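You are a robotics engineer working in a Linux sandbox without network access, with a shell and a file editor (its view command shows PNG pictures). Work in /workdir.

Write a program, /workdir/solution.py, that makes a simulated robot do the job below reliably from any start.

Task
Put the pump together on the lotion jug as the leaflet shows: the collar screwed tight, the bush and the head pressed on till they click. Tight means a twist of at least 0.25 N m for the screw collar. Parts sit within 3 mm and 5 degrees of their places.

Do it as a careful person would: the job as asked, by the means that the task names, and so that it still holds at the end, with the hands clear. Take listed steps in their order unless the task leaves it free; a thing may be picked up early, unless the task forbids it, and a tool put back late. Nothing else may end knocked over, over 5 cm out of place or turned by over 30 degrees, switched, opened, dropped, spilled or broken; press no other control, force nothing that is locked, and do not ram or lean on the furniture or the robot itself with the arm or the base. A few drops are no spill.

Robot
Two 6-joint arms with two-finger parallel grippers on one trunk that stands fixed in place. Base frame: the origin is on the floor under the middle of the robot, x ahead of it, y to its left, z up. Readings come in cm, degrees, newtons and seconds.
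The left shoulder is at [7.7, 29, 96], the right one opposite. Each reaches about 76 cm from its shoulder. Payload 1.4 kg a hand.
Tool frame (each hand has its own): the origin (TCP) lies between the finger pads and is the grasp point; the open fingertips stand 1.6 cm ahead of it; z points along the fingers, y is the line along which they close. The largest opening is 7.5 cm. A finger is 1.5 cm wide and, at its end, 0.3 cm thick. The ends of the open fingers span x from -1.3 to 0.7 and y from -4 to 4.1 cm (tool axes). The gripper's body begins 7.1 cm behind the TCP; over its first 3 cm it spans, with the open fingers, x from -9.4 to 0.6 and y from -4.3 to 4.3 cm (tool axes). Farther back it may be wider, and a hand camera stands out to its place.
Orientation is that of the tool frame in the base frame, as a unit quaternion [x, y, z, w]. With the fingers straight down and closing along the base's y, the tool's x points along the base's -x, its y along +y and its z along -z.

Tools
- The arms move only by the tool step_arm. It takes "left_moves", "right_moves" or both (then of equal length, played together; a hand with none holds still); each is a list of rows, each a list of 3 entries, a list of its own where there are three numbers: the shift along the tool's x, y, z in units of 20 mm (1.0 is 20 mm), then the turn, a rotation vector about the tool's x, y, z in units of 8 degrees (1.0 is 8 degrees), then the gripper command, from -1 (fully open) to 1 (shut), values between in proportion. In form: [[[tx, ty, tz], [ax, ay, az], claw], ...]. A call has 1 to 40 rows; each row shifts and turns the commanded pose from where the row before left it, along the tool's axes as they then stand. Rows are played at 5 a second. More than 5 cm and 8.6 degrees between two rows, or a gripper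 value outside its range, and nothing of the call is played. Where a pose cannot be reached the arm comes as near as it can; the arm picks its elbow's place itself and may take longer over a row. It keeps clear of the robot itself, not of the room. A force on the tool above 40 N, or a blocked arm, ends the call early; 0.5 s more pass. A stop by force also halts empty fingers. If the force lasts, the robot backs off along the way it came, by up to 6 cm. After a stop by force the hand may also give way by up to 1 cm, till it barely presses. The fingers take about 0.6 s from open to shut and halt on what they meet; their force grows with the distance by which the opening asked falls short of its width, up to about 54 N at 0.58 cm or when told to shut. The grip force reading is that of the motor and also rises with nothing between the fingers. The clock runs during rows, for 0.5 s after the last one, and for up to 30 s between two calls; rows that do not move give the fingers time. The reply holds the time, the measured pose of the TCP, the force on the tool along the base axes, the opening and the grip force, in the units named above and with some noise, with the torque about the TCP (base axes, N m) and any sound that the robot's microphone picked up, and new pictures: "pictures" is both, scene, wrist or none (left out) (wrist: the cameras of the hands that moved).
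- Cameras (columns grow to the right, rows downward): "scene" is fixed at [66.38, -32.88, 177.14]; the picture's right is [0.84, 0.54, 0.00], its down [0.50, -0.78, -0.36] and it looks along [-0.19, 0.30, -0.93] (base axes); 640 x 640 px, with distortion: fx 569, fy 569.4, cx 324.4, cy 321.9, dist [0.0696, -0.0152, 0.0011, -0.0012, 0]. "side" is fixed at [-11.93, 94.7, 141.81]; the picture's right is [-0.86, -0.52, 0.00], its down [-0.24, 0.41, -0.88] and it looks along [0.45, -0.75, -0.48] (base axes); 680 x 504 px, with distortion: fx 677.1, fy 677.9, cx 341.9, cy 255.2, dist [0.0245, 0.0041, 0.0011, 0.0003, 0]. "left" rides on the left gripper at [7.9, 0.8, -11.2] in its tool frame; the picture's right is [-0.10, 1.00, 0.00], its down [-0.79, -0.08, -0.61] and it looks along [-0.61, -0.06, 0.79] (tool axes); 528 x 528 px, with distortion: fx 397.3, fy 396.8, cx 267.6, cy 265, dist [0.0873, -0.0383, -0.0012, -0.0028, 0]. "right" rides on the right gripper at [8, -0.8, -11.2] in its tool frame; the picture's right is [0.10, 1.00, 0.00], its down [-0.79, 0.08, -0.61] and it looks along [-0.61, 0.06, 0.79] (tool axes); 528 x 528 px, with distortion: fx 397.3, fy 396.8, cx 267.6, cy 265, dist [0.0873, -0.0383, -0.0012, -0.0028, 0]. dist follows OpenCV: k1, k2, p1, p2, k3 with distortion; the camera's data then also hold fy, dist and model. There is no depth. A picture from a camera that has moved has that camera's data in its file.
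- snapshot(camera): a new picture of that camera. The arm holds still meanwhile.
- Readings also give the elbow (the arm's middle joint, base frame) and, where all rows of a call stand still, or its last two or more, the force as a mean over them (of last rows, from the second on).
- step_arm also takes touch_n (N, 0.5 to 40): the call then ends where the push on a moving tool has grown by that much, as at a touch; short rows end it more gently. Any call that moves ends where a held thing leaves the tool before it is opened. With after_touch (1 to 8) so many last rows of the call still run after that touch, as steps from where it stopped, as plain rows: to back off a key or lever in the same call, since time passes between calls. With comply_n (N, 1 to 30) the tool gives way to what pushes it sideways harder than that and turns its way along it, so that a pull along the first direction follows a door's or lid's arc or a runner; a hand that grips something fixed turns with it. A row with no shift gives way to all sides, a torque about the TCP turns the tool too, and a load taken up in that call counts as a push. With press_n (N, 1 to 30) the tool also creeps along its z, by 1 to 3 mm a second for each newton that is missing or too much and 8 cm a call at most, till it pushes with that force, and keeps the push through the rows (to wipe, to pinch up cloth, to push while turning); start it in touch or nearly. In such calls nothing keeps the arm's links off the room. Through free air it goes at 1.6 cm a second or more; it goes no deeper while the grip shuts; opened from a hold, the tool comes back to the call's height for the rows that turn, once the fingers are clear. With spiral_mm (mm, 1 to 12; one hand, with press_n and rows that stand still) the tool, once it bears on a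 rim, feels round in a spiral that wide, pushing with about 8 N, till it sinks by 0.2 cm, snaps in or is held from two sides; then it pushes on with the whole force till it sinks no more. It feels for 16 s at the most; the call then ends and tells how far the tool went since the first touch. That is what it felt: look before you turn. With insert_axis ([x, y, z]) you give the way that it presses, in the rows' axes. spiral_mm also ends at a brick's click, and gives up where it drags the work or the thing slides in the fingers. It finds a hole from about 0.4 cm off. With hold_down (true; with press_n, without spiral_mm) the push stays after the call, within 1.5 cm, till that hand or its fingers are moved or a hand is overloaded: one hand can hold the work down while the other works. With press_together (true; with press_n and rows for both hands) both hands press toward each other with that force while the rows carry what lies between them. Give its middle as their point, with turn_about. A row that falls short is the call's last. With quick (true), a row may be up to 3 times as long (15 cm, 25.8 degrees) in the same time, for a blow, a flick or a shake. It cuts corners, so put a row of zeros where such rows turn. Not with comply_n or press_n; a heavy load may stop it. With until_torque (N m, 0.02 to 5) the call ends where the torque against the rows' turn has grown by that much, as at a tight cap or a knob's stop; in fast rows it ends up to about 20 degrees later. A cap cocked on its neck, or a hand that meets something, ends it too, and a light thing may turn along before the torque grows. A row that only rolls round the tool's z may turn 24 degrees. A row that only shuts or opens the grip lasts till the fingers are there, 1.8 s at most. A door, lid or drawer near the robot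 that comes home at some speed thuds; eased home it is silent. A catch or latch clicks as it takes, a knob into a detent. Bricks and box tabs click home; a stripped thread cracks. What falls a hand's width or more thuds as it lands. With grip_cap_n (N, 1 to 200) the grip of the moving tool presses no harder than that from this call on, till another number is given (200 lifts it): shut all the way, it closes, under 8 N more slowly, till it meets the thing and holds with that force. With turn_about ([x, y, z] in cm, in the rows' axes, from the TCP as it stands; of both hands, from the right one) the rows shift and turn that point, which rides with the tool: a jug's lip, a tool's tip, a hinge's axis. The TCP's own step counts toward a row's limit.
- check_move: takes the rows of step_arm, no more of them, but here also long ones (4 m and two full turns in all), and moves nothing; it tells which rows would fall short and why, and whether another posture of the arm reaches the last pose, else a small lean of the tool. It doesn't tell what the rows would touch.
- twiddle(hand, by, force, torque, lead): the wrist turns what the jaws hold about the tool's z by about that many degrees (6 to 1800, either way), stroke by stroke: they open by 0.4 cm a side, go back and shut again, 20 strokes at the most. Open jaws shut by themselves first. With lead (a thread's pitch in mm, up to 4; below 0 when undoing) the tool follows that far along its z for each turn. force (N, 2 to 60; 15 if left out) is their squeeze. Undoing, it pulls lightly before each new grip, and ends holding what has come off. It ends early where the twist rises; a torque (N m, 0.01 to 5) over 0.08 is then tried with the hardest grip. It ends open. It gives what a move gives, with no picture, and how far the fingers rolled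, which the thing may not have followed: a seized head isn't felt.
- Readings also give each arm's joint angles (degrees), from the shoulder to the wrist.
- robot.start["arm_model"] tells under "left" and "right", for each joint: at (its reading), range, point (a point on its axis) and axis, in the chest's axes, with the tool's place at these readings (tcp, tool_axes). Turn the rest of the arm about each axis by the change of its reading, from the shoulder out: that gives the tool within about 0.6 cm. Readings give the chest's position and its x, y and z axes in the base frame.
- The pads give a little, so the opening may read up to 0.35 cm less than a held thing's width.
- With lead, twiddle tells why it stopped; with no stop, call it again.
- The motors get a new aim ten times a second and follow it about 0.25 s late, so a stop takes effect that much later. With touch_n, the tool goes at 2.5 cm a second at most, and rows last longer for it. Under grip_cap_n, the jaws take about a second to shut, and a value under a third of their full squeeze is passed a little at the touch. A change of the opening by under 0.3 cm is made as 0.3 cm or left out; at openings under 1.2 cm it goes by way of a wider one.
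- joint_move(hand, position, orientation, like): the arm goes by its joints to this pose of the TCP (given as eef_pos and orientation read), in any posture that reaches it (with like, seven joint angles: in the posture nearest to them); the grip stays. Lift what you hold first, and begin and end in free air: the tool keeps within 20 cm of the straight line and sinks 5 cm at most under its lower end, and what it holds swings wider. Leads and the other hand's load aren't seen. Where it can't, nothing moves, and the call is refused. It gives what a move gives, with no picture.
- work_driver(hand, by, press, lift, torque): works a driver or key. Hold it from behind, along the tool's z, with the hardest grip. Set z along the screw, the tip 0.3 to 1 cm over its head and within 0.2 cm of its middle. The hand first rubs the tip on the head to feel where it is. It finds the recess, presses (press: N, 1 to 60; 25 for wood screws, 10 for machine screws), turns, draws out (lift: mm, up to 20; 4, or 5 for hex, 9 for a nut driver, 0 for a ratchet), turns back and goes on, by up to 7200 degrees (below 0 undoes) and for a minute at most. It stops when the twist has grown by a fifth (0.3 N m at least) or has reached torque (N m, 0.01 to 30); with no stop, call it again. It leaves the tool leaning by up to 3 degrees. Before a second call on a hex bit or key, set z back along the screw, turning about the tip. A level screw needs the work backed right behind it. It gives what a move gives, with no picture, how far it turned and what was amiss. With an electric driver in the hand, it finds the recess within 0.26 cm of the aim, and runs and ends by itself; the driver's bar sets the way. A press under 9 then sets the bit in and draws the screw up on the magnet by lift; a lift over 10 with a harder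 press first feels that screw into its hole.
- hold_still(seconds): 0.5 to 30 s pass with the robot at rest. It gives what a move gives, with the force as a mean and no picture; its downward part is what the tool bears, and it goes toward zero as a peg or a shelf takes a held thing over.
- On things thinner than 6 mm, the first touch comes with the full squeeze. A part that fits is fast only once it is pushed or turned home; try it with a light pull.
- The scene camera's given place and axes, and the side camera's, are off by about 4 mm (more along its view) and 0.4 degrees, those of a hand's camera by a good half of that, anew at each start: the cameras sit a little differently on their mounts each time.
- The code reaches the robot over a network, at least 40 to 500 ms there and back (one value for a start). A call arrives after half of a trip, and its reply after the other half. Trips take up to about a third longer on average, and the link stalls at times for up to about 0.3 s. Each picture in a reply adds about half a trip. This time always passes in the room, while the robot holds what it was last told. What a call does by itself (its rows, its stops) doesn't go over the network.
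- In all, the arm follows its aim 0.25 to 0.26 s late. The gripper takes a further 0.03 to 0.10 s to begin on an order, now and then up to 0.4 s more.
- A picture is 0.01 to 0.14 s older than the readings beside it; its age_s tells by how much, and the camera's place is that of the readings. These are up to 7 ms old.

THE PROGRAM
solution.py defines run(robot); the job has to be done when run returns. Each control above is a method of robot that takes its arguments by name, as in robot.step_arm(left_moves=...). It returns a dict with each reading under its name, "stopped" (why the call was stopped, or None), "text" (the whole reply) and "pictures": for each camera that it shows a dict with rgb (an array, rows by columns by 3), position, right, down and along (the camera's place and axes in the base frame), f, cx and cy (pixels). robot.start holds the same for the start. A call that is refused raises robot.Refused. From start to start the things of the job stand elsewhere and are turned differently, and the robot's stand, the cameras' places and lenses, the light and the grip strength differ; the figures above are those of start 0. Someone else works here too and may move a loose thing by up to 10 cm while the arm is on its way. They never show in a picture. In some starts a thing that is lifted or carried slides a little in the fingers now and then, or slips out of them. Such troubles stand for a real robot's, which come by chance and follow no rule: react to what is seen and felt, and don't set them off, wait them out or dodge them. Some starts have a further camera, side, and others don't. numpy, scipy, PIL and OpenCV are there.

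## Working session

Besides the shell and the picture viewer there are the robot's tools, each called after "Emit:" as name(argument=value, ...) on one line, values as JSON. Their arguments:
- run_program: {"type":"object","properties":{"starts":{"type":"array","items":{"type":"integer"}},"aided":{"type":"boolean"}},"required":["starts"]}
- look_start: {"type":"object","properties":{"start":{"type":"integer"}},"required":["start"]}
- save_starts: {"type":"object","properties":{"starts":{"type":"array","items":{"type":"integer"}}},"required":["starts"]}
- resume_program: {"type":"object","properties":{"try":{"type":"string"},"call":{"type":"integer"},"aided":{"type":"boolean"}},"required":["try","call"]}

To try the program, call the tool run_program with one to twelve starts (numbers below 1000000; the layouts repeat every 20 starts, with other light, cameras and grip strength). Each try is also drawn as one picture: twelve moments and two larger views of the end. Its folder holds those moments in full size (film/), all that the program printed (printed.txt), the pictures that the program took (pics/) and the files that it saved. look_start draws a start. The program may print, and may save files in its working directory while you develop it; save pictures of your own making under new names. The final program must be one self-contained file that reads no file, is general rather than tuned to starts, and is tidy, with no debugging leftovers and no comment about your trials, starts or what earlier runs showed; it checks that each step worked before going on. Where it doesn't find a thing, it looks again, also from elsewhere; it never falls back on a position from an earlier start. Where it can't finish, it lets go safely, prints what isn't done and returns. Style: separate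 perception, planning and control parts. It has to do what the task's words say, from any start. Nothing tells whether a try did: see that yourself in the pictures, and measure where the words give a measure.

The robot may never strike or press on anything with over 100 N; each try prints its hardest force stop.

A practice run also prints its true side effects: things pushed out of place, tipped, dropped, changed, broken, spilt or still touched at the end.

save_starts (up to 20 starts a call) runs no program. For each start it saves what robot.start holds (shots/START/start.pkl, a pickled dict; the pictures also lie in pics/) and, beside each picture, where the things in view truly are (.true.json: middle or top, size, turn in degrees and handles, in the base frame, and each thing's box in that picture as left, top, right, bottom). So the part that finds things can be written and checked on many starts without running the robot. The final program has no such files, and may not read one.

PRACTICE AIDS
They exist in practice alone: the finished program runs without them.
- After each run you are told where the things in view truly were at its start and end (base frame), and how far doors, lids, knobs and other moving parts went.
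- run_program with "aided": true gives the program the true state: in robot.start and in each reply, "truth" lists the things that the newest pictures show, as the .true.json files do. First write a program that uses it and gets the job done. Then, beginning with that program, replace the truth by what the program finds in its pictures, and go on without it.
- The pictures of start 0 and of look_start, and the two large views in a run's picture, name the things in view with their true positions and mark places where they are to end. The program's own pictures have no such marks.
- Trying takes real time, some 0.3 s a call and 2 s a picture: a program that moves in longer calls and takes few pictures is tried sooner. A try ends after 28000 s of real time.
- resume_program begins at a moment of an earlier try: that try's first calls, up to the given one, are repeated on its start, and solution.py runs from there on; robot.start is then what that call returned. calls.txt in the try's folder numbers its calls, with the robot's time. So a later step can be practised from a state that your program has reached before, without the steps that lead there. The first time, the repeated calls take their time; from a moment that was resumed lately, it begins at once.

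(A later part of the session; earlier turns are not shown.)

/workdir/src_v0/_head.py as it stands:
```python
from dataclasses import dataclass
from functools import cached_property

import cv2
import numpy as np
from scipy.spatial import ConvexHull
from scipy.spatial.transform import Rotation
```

```bash
cd /workdir; ls; wc -l src/*.py dev/*.py
```

```text
dev
pics
runs
shots
solution.py
src
src_v0
start0
tab.py
     8 src/_head.py
   332 src/a_geometry.py
   108 src/b_parts.py
    86 src/c_kinematics.py
   241 src/d_view.py
   155 src/e_belief.py
   153 src/f_scene.py
    49 src/g_finder.py
   270 src/m_planner.py
   116 src/p_control.py
   140 src/t_task.py
    16 dev/armerr.py
    52 dev/armerr2.py
    28 dev/ba.py
    38 dev/base.py
    45 dev/fitfinger.py
    87 dev/fitshapes.py
    31 dev/fitspring.py
    98 dev/hooks.py
    46 dev/kin.py
    18 dev/lib.py
    64 dev/models.py
    18 dev/show.py
     9 dev/showba.py
    10 dev/t1.py
    15 dev/t2.py
    14 dev/t3.py
     7 dev/t4.py
    23 dev/t5.py
    19 dev/t6.py
    16 dev/t7.py
    21 dev/t8.py
     7 dev/t9.py
    17 dev/truthy.py
    17 dev/viz.py
  2374 total
```

```bash
cd /workdir; cat src/_head.py src/a_geometry.py src/b_parts.py
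```

```text
from dataclasses import dataclass
from functools import cache, cached_property
from itertools import product

import cv2
import numpy as np
from scipy.spatial import ConvexHull
from scipy.spatial.transform import Rotation
# ======================================================================================
# Geometry: frames and solids (lengths in cm, angles in radians unless named otherwise)
# ======================================================================================

UP = np.array([0.0, 0.0, 1.0])
DEG = np.pi / 180


def unit(v):
    v = np.asarray(v, float)
    return v / np.maximum(np.linalg.norm(v, axis=-1, keepdims=True), 1e-12)


def skew(v):
    return np.array([[0, -v[2], v[1]], [v[2], 0, -v[0]], [-v[1], v[0], 0.0]])


def rot(vector):
    return cv2.Rodrigues(np.asarray(vector, float))[0]


def rot_vector(R):
    return Rotation.from_matrix(R[:3, :3]).as_rotvec()


def rot_between(a, b):
    """The smallest rotation that takes direction a to direction b."""
    a, b = unit(a), unit(b)
    axis = np.cross(a, b)
    if np.linalg.norm(axis) < 1e-9:
        axis = np.cross(a, [0.6, 0.8, 0.01])
    return rot(unit(axis) * angle_between(a, b))


def angle_between(a, b):
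    return float(np.arccos(np.clip(unit(a) @ unit(b), -1, 1)))


def wrap(angle):
    return (angle + np.pi) % (2 * np.pi) - np.pi


def heading(v):
    return float(np.arctan2(v[1], v[0]))


def turn_onto(axis, a, b):
    """The angle about an axis that brings a nearest to b."""
    flat = np.sum(a * b, -1) - np.sum(a * axis, -1) * np.sum(b * axis, -1)
    return np.arctan2(np.sum(np.cross(a, b) * axis, -1), flat)


def turns(axis, angles):
    """A stack of rotations about one axis."""
    cross, angles = skew(axis), np.asarray(angles)[..., None, None]
    return np.eye(3) + np.sin(angles) * cross + (1 - np.cos(angles)) * (cross @ cross)


def frame(p=(0, 0, 0), R=None):
    T = np.eye(4)
    T[:3, 3] = p
    if R is not None:
        T[:3, :3] = R
    return T


def spin(angle, axis=UP):
    return frame(R=rot(np.asarray(axis) * angle))


def inv(T):
    return frame(-T[:3, :3].T @ T[:3, 3], T[:3, :3].T)


def apply(T, points):
    return np.asarray(points) @ T[:3, :3].T + T[:3, 3]


def nudge(T, step):
    """T shifted by step[:3] and turned by step[3:] about its own origin, in its parent's axes."""
    return frame(T[:3, 3] + step[:3], rot(step[3:]) @ T[:3, :3])


def gap(A, B):
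    """The step that nudges A onto B."""
    return np.r_[B[:3, 3] - A[:3, 3], rot_vector(B[:3, :3] @ A[:3, :3].T)]


def carry(origin, point):
    """The matrix that turns a step about one origin into the same step about another point."""
    matrix = np.eye(6)
    matrix[:3, 3:] = -skew(np.subtract(point, origin))
    return matrix


def both(T):
    """The matrix that takes a step from T's axes to its parent's."""
    matrix = np.zeros((6, 6))
    matrix[:3, :3] = matrix[3:, 3:] = T[:3, :3]
    return matrix


def spread(shift, turn_degrees):
    """A covariance of steps, from standard deviations for all axes or for each."""
    return np.diag(np.r_[np.broadcast_to(shift, 3), np.broadcast_to(turn_degrees, 3) * DEG] ** 2)


def blend(A, B, share):
    return nudge(A, gap(A, B) * share)


def along(a, b, spacing):
    """Shares of the way from a to b, about a spacing apart."""
    n = max(1, int(round(np.linalg.norm(np.subtract(b, a)) / spacing)))
    return (np.arange(n) + 0.5) / n


class Lathe:
    """A turned solid, from an anticlockwise (radius, height) profile; a slot may open toward +x."""

    SIDES, CELL, MARGIN = 48, 0.02, 0.6

    def __init__(self, profile, place=None, slot=0.0):
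        self.profile = np.array(profile, float)
        self.place = np.eye(4) if place is None else place
        self.back, self.slot = inv(self.place), slot
        r, z = self.profile.T
        self.centre = apply(self.place, [0, 0, (z.min() + z.max()) / 2])
        self.radius = float(np.hypot(r, z - (z.min() + z.max()) / 2).max())
        self.low = np.array([0.0, z.min() - self.MARGIN])
        self.high = np.array([r.max(), z.max()]) + self.MARGIN
        self.field = self._distance_field()
        self.angles = np.linspace(slot, 2 * np.pi - slot, self.SIDES + 1)

    def _distance_field(self):
        r, z = (np.arange(a, b + self.CELL, self.CELL) for a, b in zip(self.low, self.high))
        grid = np.stack(np.meshgrid(r + 1e-4, z + 1e-4, indexing="ij"), -1)
        nearest, inside = np.full(grid.shape[:2], np.inf), np.zeros(grid.shape[:2], bool)
        for a, b in zip(self.profile, np.roll(self.profile, -1, 0)):
            if a[0] == b[0] == 0:
                continue
            share = np.clip((grid - a) @ (b - a) / ((b - a) @ (b - a)), 0, 1)
            nearest = np.minimum(nearest, np.linalg.norm(grid - a - share[..., None] * (b - a), axis=-1))
            if a[1] != b[1]:
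                across = a[0] + (grid[..., 1] - a[1]) * (b[0] - a[0]) / (b[1] - a[1])
                inside ^= ((a[1] > grid[..., 1]) != (b[1] > grid[..., 1])) & (grid[..., 0] < across)
        return np.where(inside, -nearest, nearest)

    def distance(self, points):
        p = apply(self.back, points)
        r, z = np.hypot(p[..., 0], p[..., 1]), p[..., 2]
        rc, zc = np.minimum(r, self.high[0]), np.clip(z, self.low[1], self.high[1])
        d = self.field[(rc / self.CELL + 0.5).astype(int), ((zc - self.low[1]) / self.CELL + 0.5).astype(int)]
        d = d + np.hypot(r - rc, z - zc)
        if self.slot:
            d = np.maximum(d, p[..., 0] * np.sin(self.slot) - np.abs(p[..., 1]) * np.cos(self.slot))
        return d

    def blocks(self, points, eye):
        """Which of the points the solid hides from the eye."""
        length = np.linalg.norm(eye - points, axis=1)
        ways = (eye - points) / length[:, None]
        middle = np.sum((self.centre - points) * ways, 1)
        square = self.radius ** 2 - np.sum((self.centre - points) ** 2, 1) + middle ** 2
        half = np.sqrt(np.maximum(square, 0))
        first, last = np.maximum(middle - half, 0), np.minimum(middle + half, length)
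        hidden = np.zeros(len(points), bool)
        live = np.flatnonzero(first < last)
        at = first[live]
        while len(live):
            d = self.distance(points[live] + ways[live] * at[:, None])
            hidden[live[d < -0.025]] = True
            at = at + np.maximum(d, 0.07)
            go_on = (d >= -0.025) & (at < last[live])
            live, at = live[go_on], at[go_on]
        return hidden

    def _turned(self, rz, angles):
        return np.column_stack([rz[0] * np.cos(angles), rz[0] * np.sin(angles), np.full(len(angles), rz[1])])

    def _sides(self):
        ends = np.roll(self.profile, -1, 0)
        return self.profile, ends, unit((ends - self.profile) @ [[0, -1], [1, 0]])

    def edges(self, spacing):
        """Rows of point, tangent and the two normals that meet there."""
        starts, ends, normals = self._sides()
        rows, half = [], (self.angles[1] - self.angles[0]) / 2
        for i, (a, b, n) in enumerate(zip(starts, ends, normals)):
            if a[0] > 0:
                span = self.angles[-1] - self.angles[0]
                t = self.angles[0] + span * along(0, span * a[0], spacing)
                rows.append([self._turned(a, t), self._turned((1, 0), t + np.pi / 2),
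                             self._turned(normals[i - 1], t), self._turned(n, t)])
            if abs(n[0]) < 0.05 or a[0] == b[0] == 0:
                continue
            t = self.angles if self.slot else self.angles[1:]
            before, after = self._turned(n, t - half), self._turned(n, t + half)
            if self.slot:
                before[0], after[-1] = self._turned((1, 0), t[[0, -1]] + [-np.pi / 2, np.pi / 2])
            for share in along(a, b, spacing):
                rows.append([self._turned(a + share * (b - a), t), self._turned(unit(b - a), t), before, after])
        rows = np.concatenate([np.stack(row, 1) for row in rows]) @ self.place[:3, :3].T
        rows[:, 0] += self.place[:3, 3]
        return rows

    def skin(self, spacing):
        """Rows of surface point and normal."""
        rows, span = [], self.angles[-1] - self.angles[0]
        for a, b, n in zip(*self._sides()):
            for share in along(a, b, spacing) if a[0] + b[0] > 0 else []:
                rz = a + share * (b - a)
                t = self.angles[0] + span * along(0, span * rz[0], spacing)
                rows.append(np.stack([self._turned(rz, t), self._turned(n, t)], 1))
        rows = np.concatenate(rows) @ self.place[:3, :3].T
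        rows[:, 0] += self.place[:3, 3]
        return rows

    def corners(self):
        return apply(self.place, np.concatenate([self._turned(rz, self.angles[::2]) for rz in self.profile]))


class Coil(Lathe):
    """A spring: a cylinder to the touch, a thin wire to the eye."""

    def __init__(self, radius, length, wire, coils, end_coils):
        r, z = radius + wire / 2, (length + wire) / 2
        super().__init__([(0, -z), (r, -z), (r, z), (0, z)])
        t = np.linspace(0, coils, 640)
        height = np.interp(t, [0, end_coils, coils - end_coils, coils], np.array([-1, -0.975, 0.975, 1]) * length / 2)
        self.wire = np.column_stack([radius * np.cos(2 * np.pi * t), radius * np.sin(2 * np.pi * t), height])

    def blocks(self, points, eye):
        return np.zeros(len(points), bool)

    def edges(self, spacing):
        outward = unit(self.wire * [1, 1, 0])
        return np.stack([self.wire, unit(np.gradient(self.wire, axis=0)), outward, -outward], 1)


class Hull:
    """The convex solid spanned by some points."""

    def __init__(self, points):
        self.hull = ConvexHull(np.array(points, float))
        self.planes = np.unique(self.hull.equations.round(5), axis=0)
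        self.centre = (self.hull.min_bound + self.hull.max_bound) / 2
        self.radius = float(np.linalg.norm(self.hull.points - self.centre, axis=1).max())

    def distance(self, points):
        return (points @ self.planes[:, :3].T + self.planes[:, 3]).max(-1)

    def blocks(self, points, eye):
        here = points @ self.planes[:, :3].T + self.planes[:, 3] + 0.02
        there = self.planes[:, :3] @ eye + self.planes[:, 3] + 0.02
        cut = here / np.where(np.abs(here - there) < 1e-9, 1e-9, here - there)
        enter, leave = np.where(here > 0, cut, 0).max(1), np.where(there > 0, cut, 1).min(1)
        return (enter < leave) & ~((here > 0) & (there > 0)).any(1)

    def edges(self, spacing):
        rows, normals = [], self.hull.equations[:, :3]
        for i, (corners, others) in enumerate(zip(self.hull.simplices, self.hull.neighbors)):
            for k, j in enumerate(others):
                if j > i and normals[i] @ normals[j] < 0.99999:
                    a, b = self.hull.points[np.delete(corners, k)]
                    rows += [[a + s * (b - a), unit(b - a), normals[i], normals[j]] for s in along(a, b, spacing)]
        return np.array(rows)

    def skin(self, spacing):
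        rows, random = [], np.random.default_rng(0)
        for corners, plane in zip(self.hull.points[self.hull.simplices], self.hull.equations):
            area = np.linalg.norm(np.cross(corners[1] - corners[0], corners[2] - corners[0])) / 2
            count = int(area / spacing ** 2 + random.random())
            rows += [[p, plane[:3]] for p in random.dirichlet([1, 1, 1], count) @ corners]
        return np.array(rows).reshape(-1, 2, 3)

    def corners(self):
        return self.hull.points[self.hull.vertices]


def box(xs, ys, zs):
    return Hull([(x, y, z) for x in xs for y in ys for z in zs])


def rod(radius, a, b):
    length = np.linalg.norm(np.subtract(b, a))
    return Lathe([(0, 0), (radius, 0), (radius, length), (0, length)], frame(a, rot_between(UP, np.subtract(b, a))))


def sphere(radius):
    t = np.linspace(0, np.pi, 25)
    return Lathe(np.column_stack([np.sin(t).round(9), -np.cos(t)]) * radius)


class Shape:
    """A union of solids, with its edges and its skin sampled."""

    def __init__(self, solids, spacing=0.12, skin_spacing=0.3):
        self.solids, self.spacing = solids, spacing
        self.edges = np.concatenate([self._outside(solid, solid.edges(spacing)) for solid in solids])
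        self.creased = np.sum(self.edges[:, 2] * self.edges[:, 3], 1) < np.cos(28 * DEG)
        self.skin = np.concatenate([self._outside(solid, solid.skin(skin_spacing)) for solid in solids])
        self.corners = np.concatenate([solid.corners() for solid in solids])
        self.centre = (self.corners.min(0) + self.corners.max(0)) / 2
        self.radius = float(np.linalg.norm(self.corners - self.centre, axis=1).max())

    def _outside(self, owner, rows):
        for solid in self.solids:
            if solid is not owner:
                rows = rows[solid.distance(rows[:, 0]) > -0.03]
        return rows

    def distance(self, points):
        return np.min([solid.distance(points) for solid in self.solids], axis=0)

    def blocks(self, points, eye):
        hidden = np.zeros(len(points), bool)
        ways = points - eye
        for solid in self.solids:
            share = np.clip(ways @ (solid.centre - eye) / np.sum(ways ** 2, 1), 0, 1)
            near = ~hidden & (np.linalg.norm(eye + share[:, None] * ways - solid.centre, axis=1) < solid.radius)
            if near.any():
                hidden[near] = solid.blocks(points[near], eye)
        return hidden

    def outline(self, eye):
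        """The edges that face the eye as a rim or a crease, and which of them are rims."""
        to_eye = eye - self.edges[:, 0]
        first, second = (np.einsum("ij,ij->i", to_eye, self.edges[:, k]) > 0 for k in (2, 3))
        rim = first != second
        chosen = np.flatnonzero(rim | (first & self.creased))
        return chosen, rim[chosen]
# ======================================================================================
# Geometry: the pump's parts, the things around them, and the hand
# ======================================================================================

TABLE = 74.0
BOARD_THICKNESS = 0.8
NECK_HEIGHT = 12.6


def tube(inner, outer, height, x=0.0, y=0.0):
    return Lathe([(inner, 0), (outer, 0), (outer, height), (inner, height)], frame([x, y, 0]))


def rounded_square(half, corner, z):
    t = np.linspace(0, np.pi / 2, 7)
    arc = half - corner + corner * np.column_stack([np.cos(t), np.sin(t)])
    return [(sx * x, sy * y, z) for x, y in arc for sx in (1, -1) for sy in (1, -1)]


def board(*fixtures):
    return Shape([box((-12.75, 12.75), (-12.75, 12.75), (-BOARD_THICKNESS, 0)), *fixtures], 0.2, 1.0)


FURNITURE = {
    "holder": Shape([box((-7.48, 7.48), (-7.48, 7.48), (0, 3))], 0.2, 1.0),
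    "left board": board(tube(0.53, 1.05, 3.4, 6, -6), tube(1.4, 1.88, 0.47, 6, 5), tube(0, 0.79, 1.1, -4, 8),
                        tube(0.39, 0.7, 0.6, -8, 1), box((-9.2, -4.8), (-8.56, -8.04), (0, 0.8)),
                        box((-9.2, -4.8), (-5.96, -5.44), (0, 0.8))),
    "right board": board(tube(0, 0.84, 1.1, 7, -5.5), tube(0.32, 0.64, 0.6, -8, -0.5)),
    "leaflet": Shape([Hull([(x, y, z) for x, z in ((-9.65, 0), (9.65, 0), (3.8, 26.5)) for y in (-21, 21)])], 0.4, 3.0),
    "jug": Shape([Lathe([(1.73, -2.5), (2.13, -2.5), (2.13, -2.29), (2.6, -2.29), (2.6, -1.93), (2.13, -1.93),
                         (2.13, 0), (1.73, 0)]),
                  Hull(rounded_square(5.18, 2.25, -11.5) + rounded_square(5.18, 2.25, -4.0)
                       + rounded_square(5.06, 2.25, -3.1) + rounded_square(2.8, 2.7, -2.4))], 0.12, 0.6),
}


@dataclass(frozen=True)
class Part:
    """A part in its own frame: z is up once it is fitted, and x is its front, if it has one."""
    shape: Shape
    seat: float                 # height of its origin above the jug's rim, once fitted
    meets: float                # height above its seat at which it meets what is fitted already
    let_go: tuple               # heights above its seat at which the fingers may let go, the best first
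    grips: tuple                # (height, width) where the pads may take it, the best first
    form: str = "round"         # "round", "ball", or "keyed" where its front has to face the label
    reversible: bool = False    # either end may be up
    squeeze: float = 30.0       # N
    wall: float = 0.0           # where it is to be taken by its wall: how far that is from its axis
    sway: float = 180.0         # how far round from its front or back the fingers may come, in degrees


PARTS = {
    "gasket": Part(
        Shape([Lathe([(1.69, -0.15), (2.2, -0.15), (2.2, 0.15), (1.69, 0.15)])], 0.08, 0.2),
        seat=0.15, meets=0.0, let_go=(0.4, 0.55, 0.7), grips=((0.0, 0.6),), reversible=True, squeeze=12.0, wall=1.9),
    "barrel": Part(
        Shape([Lathe([(0, -6.05), (0.39, -6.05), (0.5, -5.94), (0.5, -2.12), (1.6, -1.14), (1.6, 4.75), (2.2, 4.75),
                      (2.2, 5.05), (1.6, 5.05), (1.6, 6.05), (1.45, 6.05), (1.35, 5.95), (1.35, -0.9), (0, -2.0)])]),
        seat=-4.45, meets=6.3, let_go=(2.8, 3.4, 4.0, 4.6), grips=((3.2, 3.2), (2.2, 3.2), (0.5, 3.2), (-4.0, 1.0))),
    "steel ball": Part(
        Shape([sphere(0.7)], 0.06, 0.15),
        seat=-5.4, meets=7.0, let_go=(7.9, 8.2), grips=((0.0, 1.4),), form="ball", squeeze=12.0),
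    "spring": Part(
        Shape([Coil(1.16, 4.34, 0.16, 9, 0.75)]),
        seat=-3.2, meets=7.05, let_go=(4.8, 5.3, 5.8), grips=((1.2, 2.5),), reversible=True, squeeze=12.0),
    "piston": Part(
        Shape([Lathe([(0, -3.5), (1.1, -3.5), (1.3, -3.3), (1.3, -2.37), (1.19, -2.25), (0.9, -2.25), (0.9, 3.5),
                      (0.65, 3.5), (0.65, 1.5), (0, 1.5)])]),
        seat=2.5, meets=2.6, let_go=(0.2, 0.7), grips=((1.6, 1.8), (0.4, 1.8))),
    "bush": Part(
        Shape([Lathe([(0.95, -0.9), (1.22, -0.9), (1.3, -0.82), (1.3, -0.07), (1.59, -0.07), (1.59, 0.82),
                      (1.51, 0.9), (0.95, 0.9)])], 0.08, 0.2),
        seat=1.67, meets=5.2, let_go=(0.7, 1.2, 2.0), grips=((0.42, 3.2),)),
    "collar": Part(
        Shape([Lathe([(2.3, -1.15), (2.7, -1.15), (2.7, 1.03), (2.58, 1.15), (1.65, 1.15), (1.65, 0.9), (2.3, 0.9)])]),
        seat=-0.25, meets=2.0, let_go=(1.0,), grips=((0.1, 5.4),)),
    "blue ball": Part(
        Shape([sphere(0.6)], 0.06, 0.15),
        seat=5.2, meets=0.8, let_go=(1.4, 1.55, 1.7), grips=((0.0, 1.2),), form="ball", squeeze=12.0),
    "clip": Part(
        Shape([Lathe([(0.955, -0.98), (1.28, -0.98), (1.28, 0.98), (0.955, 0.98)], slot=0.8),
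               box((-2.37, -1.1), (-0.125, 0.125), (-0.98, 0.98))], 0.08, 0.2),
        seat=3.55, meets=3.45, let_go=(0.15, 0.6), grips=((0.2, 2.56),), form="keyed", reversible=True, sway=31.0),
    "head": Part(
        Shape([Lathe([(0.93, -1.4), (1.25, -1.4), (1.25, 0.3), (1.88, 0.3), (1.88, 1.19), (1.2, 1.37), (0, 1.45),
                      (0, 0.1), (0.93, 0.1)]),
               rod(0.42, (1.5, 0, 0.81), (4.56, 0, 0.68)), rod(0.42, (4.46, 0, 0.78), (5.2, 0, -0.29))]),
        seat=6.12, meets=1.3, let_go=(0.7,), grips=((0.75, 3.76), (-0.65, 2.5)), form="keyed"),
}
SHAPES = {**FURNITURE, **{name: part.shape for name, part in PARTS.items()}}


def finger(side):
    """One finger in the tool's frame, with its pad in the plane y = 0."""
    tip = [(0.67, 0, 1.46), (0.67, 0.27, 1.46), (-0.41, 0, 1.46), (-0.41, 0.27, 1.46), (-1.55, 0.01, 0.3)]
    middle = [(0.67, 0.03, -1), (0.57, 0.77, -1), (-2.5, 0.03, -1), (-1.9, 0.6, -1)]
    root = [(0.67, 0.33, -6.1), (0.7, 2.32, -5.1), (0.7, 2.32, -6.1), (-6.8, 0.33, -6.1), (-4.5, 2.2, -6.1)]
    return Shape([Hull(np.array(points) * [1, side, 1]) for points in (tip + middle, middle + root)], 0.1, 0.35)


SIDES = (1, -1)
FINGERS = [finger(side) for side in SIDES]
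PALM = Shape([box((-9.5, 0.75), (-5.6, 5.6), (-10.0, -6.6)), box((-9.5, -3.5), (-5.6, 5.6), (-6.7, -4.8)),
              rod(3.6, (-4.4, 0, -10), (-4.4, 0, -23))], 1.0, 1.5)
CAMERA_BODY = Shape([box((-1.6, 1.6), (-1.6, 1.6), (-3.4, -0.1))], 1.0, 1.0)
LIMB = Shape([rod(4.2, (0, 0, -2), (0, 0, 28))], 2.0, 3.0)
WIDEST = 7.5
```

```bash
cd /workdir; cat src/c_kinematics.py src/d_view.py
```

```text
# ======================================================================================
# Geometry: the arms
# ======================================================================================

HANDS = ("left", "right")
JOINTS = [0, 1, 3, 4, 5, 6]
ACROSS = np.array([0.0, 1.0, 0.0])


def other(hand):
    return HANDS[hand == "left"]


def tool_pose(reply, hand):
    return frame(reply[hand + "_eef_pos"], Rotation.from_quat(reply[hand + "_orientation"]).as_matrix())


def joint_angles(reply, hand):
    return np.array(reply[hand + "_joint angles"], float)[JOINTS] * DEG


def pointing(azimuth, lean):
    """The tool's frame with the fingers down, swung toward the azimuth by the lean."""
    return spin(azimuth) @ spin(-lean, ACROSS) @ np.diag([-1.0, 1, -1, 1])


class Chain:
    """An arm's kinematics as its motors know them: a yaw, three pitches, a sway and a roll."""

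    def __init__(self, model, chest):
        self.zero = np.array(model["at"])[JOINTS] * DEG
        self.limits = np.array(model["range"])[JOINTS].T * DEG
        self.points = apply(chest, np.array(model["point"])[JOINTS])
        self.axes = unit(np.array(model["axis"])[JOINTS]) @ chest[:3, :3].T
        self.tool = chest @ frame(model["tcp"], Rotation.from_matrix(np.array(model["tool_axes"]).T).as_matrix())
        self.base = self.points[0]
        self.cross = np.array([skew(axis) for axis in self.axes])
        self.cross2 = self.cross @ self.cross
        self.plane = frame(self.base, rot(UP * turn_onto(UP, ACROSS, self.axes[1])))
        reach = np.linalg.lstsq(self.axes[4:].T * [1, -1], self.points[5] - self.points[4], rcond=None)[0]
        self.wrist = self.points[4] + reach[0] * self.axes[4]

    def links(self, q):
        """The tool's pose, and a point on and the direction of each joint's axis."""
        angle = (q - self.zero)[:, None, None]
        steps = np.tile(np.eye(4), (6, 1, 1))
        steps[:, :3, :3] += np.sin(angle) * self.cross + (1 - np.cos(angle)) * self.cross2
        steps[:, :3, 3] = self.points - np.einsum("nij,nj->ni", steps[:, :3, :3], self.points)
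        for i in range(1, 6):
            steps[i] = steps[i - 1] @ steps[i]
        rotations = steps[:, :3, :3]
        return (steps[5] @ self.tool, np.einsum("nij,nj->ni", rotations, self.points) + steps[:, :3, 3],
                np.einsum("nij,nj->ni", rotations, self.axes))

    def pose(self, q):
        return self.links(q)[0]

    def jacobian(self, q):
        pose, points, axes = self.links(q)
        return np.hstack([np.cross(axes, pose[:3, 3] - points), axes]).T

    def solve(self, poses, offsets=0.0):
        """Joint angles for one pose or a stack of them, and the angle left to the nearest limit."""
        moved = inv(self.plane) @ poses @ inv(self.tool)
        wrist = moved[..., :3, :3] @ self.wrist + moved[..., :3, 3]
        yaw = np.arctan2(wrist[..., 1], wrist[..., 0])
        turned = turns(UP, -yaw) @ moved[..., :3, :3] @ self.plane[:3, :3]
        sway_axis, roll_axis = self.axes[4:] @ self.plane[:3, :3]
        aim = turned @ roll_axis
        sway = np.arcsin(np.clip(aim[..., 1], -1, 1)) - np.arcsin(roll_axis[1])
        sway = sway * np.sign(np.cross(sway_axis, roll_axis)[1])
        pitch = turn_onto(ACROSS, turns(sway_axis, sway) @ roll_axis, aim)
        rest = turns(sway_axis, -sway) @ turns(ACROSS, -pitch) @ turned
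        roll = turn_onto(roll_axis, sway_axis, rest @ sway_axis)

        spots = apply(inv(self.plane), [*self.points[1:4], self.wrist]) @ [1, 0, -1j]
        upper, fore, last = np.diff(spots)
        span = np.hypot(wrist[..., 0], wrist[..., 1]) - 1j * wrist[..., 2] - spots[0] - last * np.exp(1j * pitch)
        cosine = (np.abs(span) ** 2 - abs(upper) ** 2 - abs(fore) ** 2) / (2 * abs(upper * fore))
        bend = np.arccos(np.clip(cosine, -1, 1))
        elbow = bend - np.angle(fore / upper)
        shoulder = np.angle(span / (upper + fore * np.exp(1j * elbow)))
        changes = [yaw * self.axes[0, 2], shoulder, elbow, pitch - shoulder - elbow, sway, roll]
        q = wrap(self.zero + np.stack(changes, -1) - offsets)
        room = np.minimum(q - self.limits[0], self.limits[1] - q).min(-1)
        return q, np.minimum(room, np.where(cosine < 1, bend, 1 - cosine) - 12 * DEG)
# ======================================================================================
# Perception 1: pictures, and fitting a shape's outline to them
# ======================================================================================

BINS = 8


class Picture:
    """One picture with its lens. Points are given in the camera's frame."""

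    def __init__(self, data):
        self.rgb = np.ascontiguousarray(data["rgb"])
        self.focal = np.array([data["f"], data.get("fy", data["f"])], float)
        self.middle = np.array([data["cx"], data["cy"]], float)
        self.dist = np.array(data.get("dist", np.zeros(5)), float)
        self.size = np.array(self.rgb.shape[1::-1])
        axes = np.column_stack([data["right"], data["down"], data["along"]])
        self.told_pose = frame(data["position"], Rotation.from_matrix(axes).as_matrix())

    @cached_property
    def edges(self):
        return Relief.of_edges(self.rgb)

    @cached_property
    def wires(self):
        return Relief.of_wires(self.rgb)

    def project(self, points):
        xy = np.clip(points[..., :2] / np.maximum(points[..., 2:], 0.1), -1.1, 1.1)
        x, y = xy[..., 0], xy[..., 1]
        k1, k2, p1, p2, k3 = self.dist
        r2 = x * x + y * y
        radial = 1 + r2 * (k1 + r2 * (k2 + r2 * k3))
        bent = [x * radial + 2 * p1 * x * y + p2 * (r2 + 2 * x * x),
                y * radial + 2 * p2 * x * y + p1 * (r2 + 2 * y * y)]
        return np.stack(bent, -1) * self.focal + self.middle

    def rays(self, pixels):
        K = np.array([[self.focal[0], 0, self.middle[0]], [0, self.focal[1], self.middle[1]], [0, 0, 1]])
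        xy = cv2.undistortPoints(np.array(pixels, float).reshape(-1, 1, 2), K, self.dist)[:, 0]
        return np.column_stack([xy, np.ones(len(xy))])

    def holds(self, pixels, border=2):
        return np.all((pixels >= border) & (pixels <= self.size - 1 - border), axis=-1)

    def flow(self, points, origin):
        """How the points' pixels move with a step (shift, turn about origin) of their body."""
        to_pixel = np.zeros((len(points), 2, 3))
        to_pixel[:, 0, 0] = to_pixel[:, 1, 1] = 1
        to_pixel[:, :, 2] = -points[:, :2] / points[:, 2:]
        to_pixel *= (self.focal / points[:, 2:])[:, :, None]
        return np.concatenate([to_pixel, np.cross((points - origin)[:, None], to_pixel)], 2)


def sample(image, pixels, method=cv2.INTER_LINEAR):
    pixels = np.asarray(pixels, np.float32)
    flat = pixels.reshape(-1, 2)
    rows = np.resize(flat, (len(flat) // 512 + 1, 512, 2))
    values = cv2.remap(image, rows, None, method, borderMode=cv2.BORDER_REPLICATE)
    return values.reshape(-1, *image.shape[2:])[:len(flat)].reshape(pixels.shape[:-1] + image.shape[2:])


class Relief:
    """For each pixel, how strongly and in which direction a line passes: xx, xy and yy of a tensor."""

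    def __init__(self, tensor):
        self.tensor = np.dstack(tensor).astype(np.float32)
        self.floor = max(1.6, 1.6 * float(np.sqrt(np.median(self.tensor[::4, ::4, 0]))))
        self.nearness = {}

    @classmethod
    def of_edges(cls, rgb):
        soft = cv2.GaussianBlur(rgb.astype(np.float32), (0, 0), 0.6)
        gx, gy = (cv2.Scharr(soft, cv2.CV_32F, dx, 1 - dx, scale=1 / 32) for dx in (1, 0))
        return cls([np.einsum("ijk,ijk->ij", a, b) for a, b in ((gx, gx), (gx, gy), (gy, gy))])

    @classmethod
    def of_wires(cls, rgb):
        soft = cv2.GaussianBlur(np.sqrt(rgb[..., 0].astype(np.float32)), (0, 0), 0.9)
        xx, xy, yy = (cv2.Sobel(soft, cv2.CV_32F, dx, 2 - dx, scale=-12) for dx in (2, 1, 0))
        split = np.hypot(xx - yy, 2 * xy) + 1e-6
        power = np.maximum(xx + yy + split, 0) ** 2 / 8
        return cls([power * (1 + (xx - yy) / split), power * 2 * xy / split, power * (1 - (xx - yy) / split)])

    def peaks(self, pixels, normals, reach):
        """Offsets and worth of the clearest lines across each pixel, within reach."""
        offsets = np.arange(-reach - 1, reach + 1.01, 0.5)
        spots = (pixels[:, None, None] + normals[:, None, None] * offsets[:, None, None]
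                 + (normals @ [[0, 1], [-1, 0]])[:, None, None] * np.array([-1.5, 0, 1.5])[:, None])
        xx, xy, yy = sample(self.tensor, spots, cv2.INTER_CUBIC).mean(2).transpose(2, 0, 1)
        c, s = normals[:, :1], normals[:, 1:]
        power = c * c * xx + 2 * c * s * xy + s * s * yy
        across, lengthwise = np.sqrt(np.maximum(power, 0)), np.sqrt(np.maximum(xx + yy - power, 0))
        before, here, after = across[:, :-2], across[:, 1:-1], across[:, 2:]
        clear = np.maximum(here - 1.3 * lengthwise[:, 1:-1], 0)
        worth = np.where((here > before) & (here >= after), clear ** 2 / (clear ** 2 + (2 * self.floor) ** 2), 0)
        worth *= np.minimum(1, 0.5 + here / np.maximum(here.max(1, keepdims=True), 1e-6))
        exact = offsets[1:-1] + 0.25 * (after - before) / np.maximum(2 * here - before - after, 1e-6)
        best = np.argsort(-worth, 1)[:, :4]
        return np.take_along_axis(np.clip(exact, -99, 99), best, 1), np.take_along_axis(worth, best, 1)

    def near_line(self, blur):
        """For each of some directions, how near (0 to 255) each pixel is to a line that lies across it."""
        if not self.nearness:
            xx, xy, yy = cv2.split(cv2.blur(self.tensor, (3, 3)))
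            self.nearness[0] = []
            for angle in np.arange(BINS) * np.pi / BINS:
                c, s = np.float32(np.cos(angle)), np.float32(np.sin(angle))
                across = c * c * xx + 2 * c * s * xy + s * s * yy
                clear = np.maximum(across - 4 * (xx + yy - across), 0)
                self.nearness[0].append((255 * clear / (clear + np.float32(2.5 * self.floor) ** 2)).astype(np.uint8))
        if blur not in self.nearness:
            disc = cv2.getStructuringElement(cv2.MORPH_ELLIPSE, (2 * blur - 1,) * 2)
            self.nearness[blur] = np.array([cv2.GaussianBlur(cv2.dilate(layer, disc), (0, 0), 0.7 * blur)
                                            for layer in self.nearness[0]])
        return self.nearness[blur]


class Outline:
    """The visible edge points of a shape that stands at a pose in the camera's frame."""

    def __init__(self, picture, shape, pose, hidden, most=320):
        eye = inv(pose)[:3, 3]
        chosen, rim = shape.outline(eye)
        points = apply(pose, shape.edges[chosen, 0])
        seen = (points[:, 2] > 3) & picture.holds(picture.project(points))
        chosen, rim, points = chosen[seen], rim[seen], points[seen]
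        spacing = shape.spacing * picture.focal[0] / np.median(points[:, 2]) if len(points) else 1
        count = min(int(len(points) * min(1, spacing / 2)), 2 * most)
        keep = np.random.default_rng(0).permutation(len(points))[:count]
        self.in_frame = len(keep)
        keep = keep[~shape.blocks(shape.edges[chosen[keep], 0], eye)]
        unhidden = len(keep)
        keep = keep[~hidden(points[keep])]
        self.share_seen = len(keep) / max(unhidden, 1)
        keep = keep[:most]
        self.picture, self.index = picture, chosen[keep]
        self.points, self.tangents = shape.edges[self.index, 0], shape.edges[self.index, 1]
        self.rim = rim[keep]
        self.weights = np.where(self.rim, 1.0, 0.6)

    def __len__(self):
        return len(self.points)

    def seen_at(self, pose):
        """Pixels, their normals, and their flow with a step of the pose."""
        points = apply(pose, self.points)
        flow = self.picture.flow(points, pose[:3, 3])
        tangents = unit(np.einsum("nij,nj->ni", flow[:, :, :3], self.tangents @ pose[:3, :3].T))
        return self.picture.project(points), tangents @ [[0, -1], [1, 0]], flow


@dataclass
class Fit:
    """A pose in the camera's frame, and what the picture says about steps from it."""
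    pose: np.ndarray
    support: float = 0.0
    count: int = 0
    share_seen: float = 0.0
    surprise: float = 0.0
    information: np.ndarray = None
    pull: np.ndarray = None


class Fitter:
    """Fits one shape to one picture, given a guess of its pose and that guess's covariance."""

    def __init__(self, picture, relief, shape, guess, covariance, hidden):
        self.picture, self.relief, self.shape, self.hidden = picture, relief, shape, hidden
        self.guess, self.covariance = guess, covariance + 1e-10 * np.eye(6)

    def outline(self, pose):
        return Outline(self.picture, self.shape, pose, self.hidden)

    def best(self, tries=3):
        outline = self.outline(self.guess)
        if len(outline) < 8:
            return Fit(self.guess)
        fits = [self.settle(start, reach) for start, reach in self.starts(outline, tries)]
        return max(fits, key=lambda fit: fit.support - 0.004 * fit.surprise)

    def starts(self, outline, tries):
        """Promising poses, from a random search over what the covariance allows."""
        pixels, normals, flow = (a[:110] for a in outline.seen_at(self.guess))
        weights = outline.weights[:110] / outline.weights[:110].sum()
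        root = np.linalg.cholesky(self.covariance)
        sway = np.einsum("ni,nij->nj", normals, flow) @ root
        _, sizes, modes = np.linalg.svd(sway / np.sqrt(len(sway)), full_matrices=False)
        if sizes[0] < 1.2:
            return [(self.guess, 3)]
        sizes, modes = sizes[sizes > 0.4], modes[sizes > 0.4]
        moves = (flow @ root @ modes.T).reshape(-1, len(modes)).T.astype(np.float32)
        layer = np.round(np.arctan2(normals[:, 1], normals[:, 0]) / np.pi * BINS).astype(int) % BINS
        random = np.random.default_rng(0)
        draws = np.vstack([np.zeros(len(modes)), random.normal(size=(900, len(modes))) * 1.4])
        for blur in [b for b in (8, 4, 2) if b < 0.6 * sizes[0]] + [1]:
            spots = pixels + (draws.astype(np.float32) @ moves).reshape(len(draws), -1, 2)
            spots = np.clip(spots + 0.5, 0, self.picture.size - 1).astype(np.int32)
            score = self.relief.near_line(blur)[layer, spots[..., 1], spots[..., 0]] @ weights / 255
            ranked = draws[np.argsort(0.004 * np.sum(draws ** 2, 1) - score)]
            leaders = distinct(ranked[:150], sizes, 1.5 * blur + 1, 10)
            jitter = random.normal(size=(len(leaders), 70, len(modes))) * np.minimum(0.6 * blur / sizes, 0.7)
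            jitter[:, 0] = 0
            draws = (leaders[:, None] + jitter).reshape(-1, len(modes))
        return [(nudge(self.guess, root @ modes.T @ draw), 4) for draw in leaders[:tries]]

    def settle(self, pose, reach):
        """Robust least squares between the outline and the nearest clear edges."""
        stiffness = np.linalg.inv(self.covariance)
        fit = Fit(pose)
        for stage, width in enumerate((reach / 2, 1.0, 0.7)):
            if stage < 2:
                outline = self.outline(pose)
            if len(outline) < 8:
                return fit
            pixels, normals, flow = outline.seen_at(pose)
            offsets, worth = self.relief.peaks(pixels, normals, int(np.ceil(2 * width)) + 1)
            worth = worth * self.picture.holds(pixels)[:, None]
            J = np.einsum("ni,nij->nj", normals, flow)
            rows, prior, step = np.arange(len(J)), gap(pose, self.guess), np.zeros(6)
            for _ in range(5):
                match = worth / (1 + ((offsets - (J @ step)[:, None]) / width) ** 2) ** 2
                nearest = match.argmax(1)
                weights = match[rows, nearest] * outline.weights / (1.2 * width) ** 2
                information, pull = (J.T * weights) @ J, (J.T * weights) @ offsets[rows, nearest]
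                step = np.linalg.solve(information + stiffness, pull + stiffness @ prior)
            pose = nudge(pose, step)
        misses = offsets - (J @ step)[:, None]
        hits = (np.minimum(1, 1.5 * worth) * np.exp(-(misses / 1.2) ** 4)).max(1)
        off = gap(self.guess, pose)
        return Fit(pose, float(np.average(hits, weights=outline.weights)), len(outline), outline.share_seen,
                   float(off @ stiffness @ off), information, pull - information @ step)


def distinct(ranked, scales, apart, most):
    """The first rows that lie apart from all those before them."""
    chosen, free = [], np.ones(len(ranked), bool)
    while free.any() and len(chosen) < most:
        chosen.append(ranked[free.argmax()])
        free &= np.linalg.norm((ranked - chosen[-1]) * scales, axis=1) > apart
    return np.array(chosen)
```

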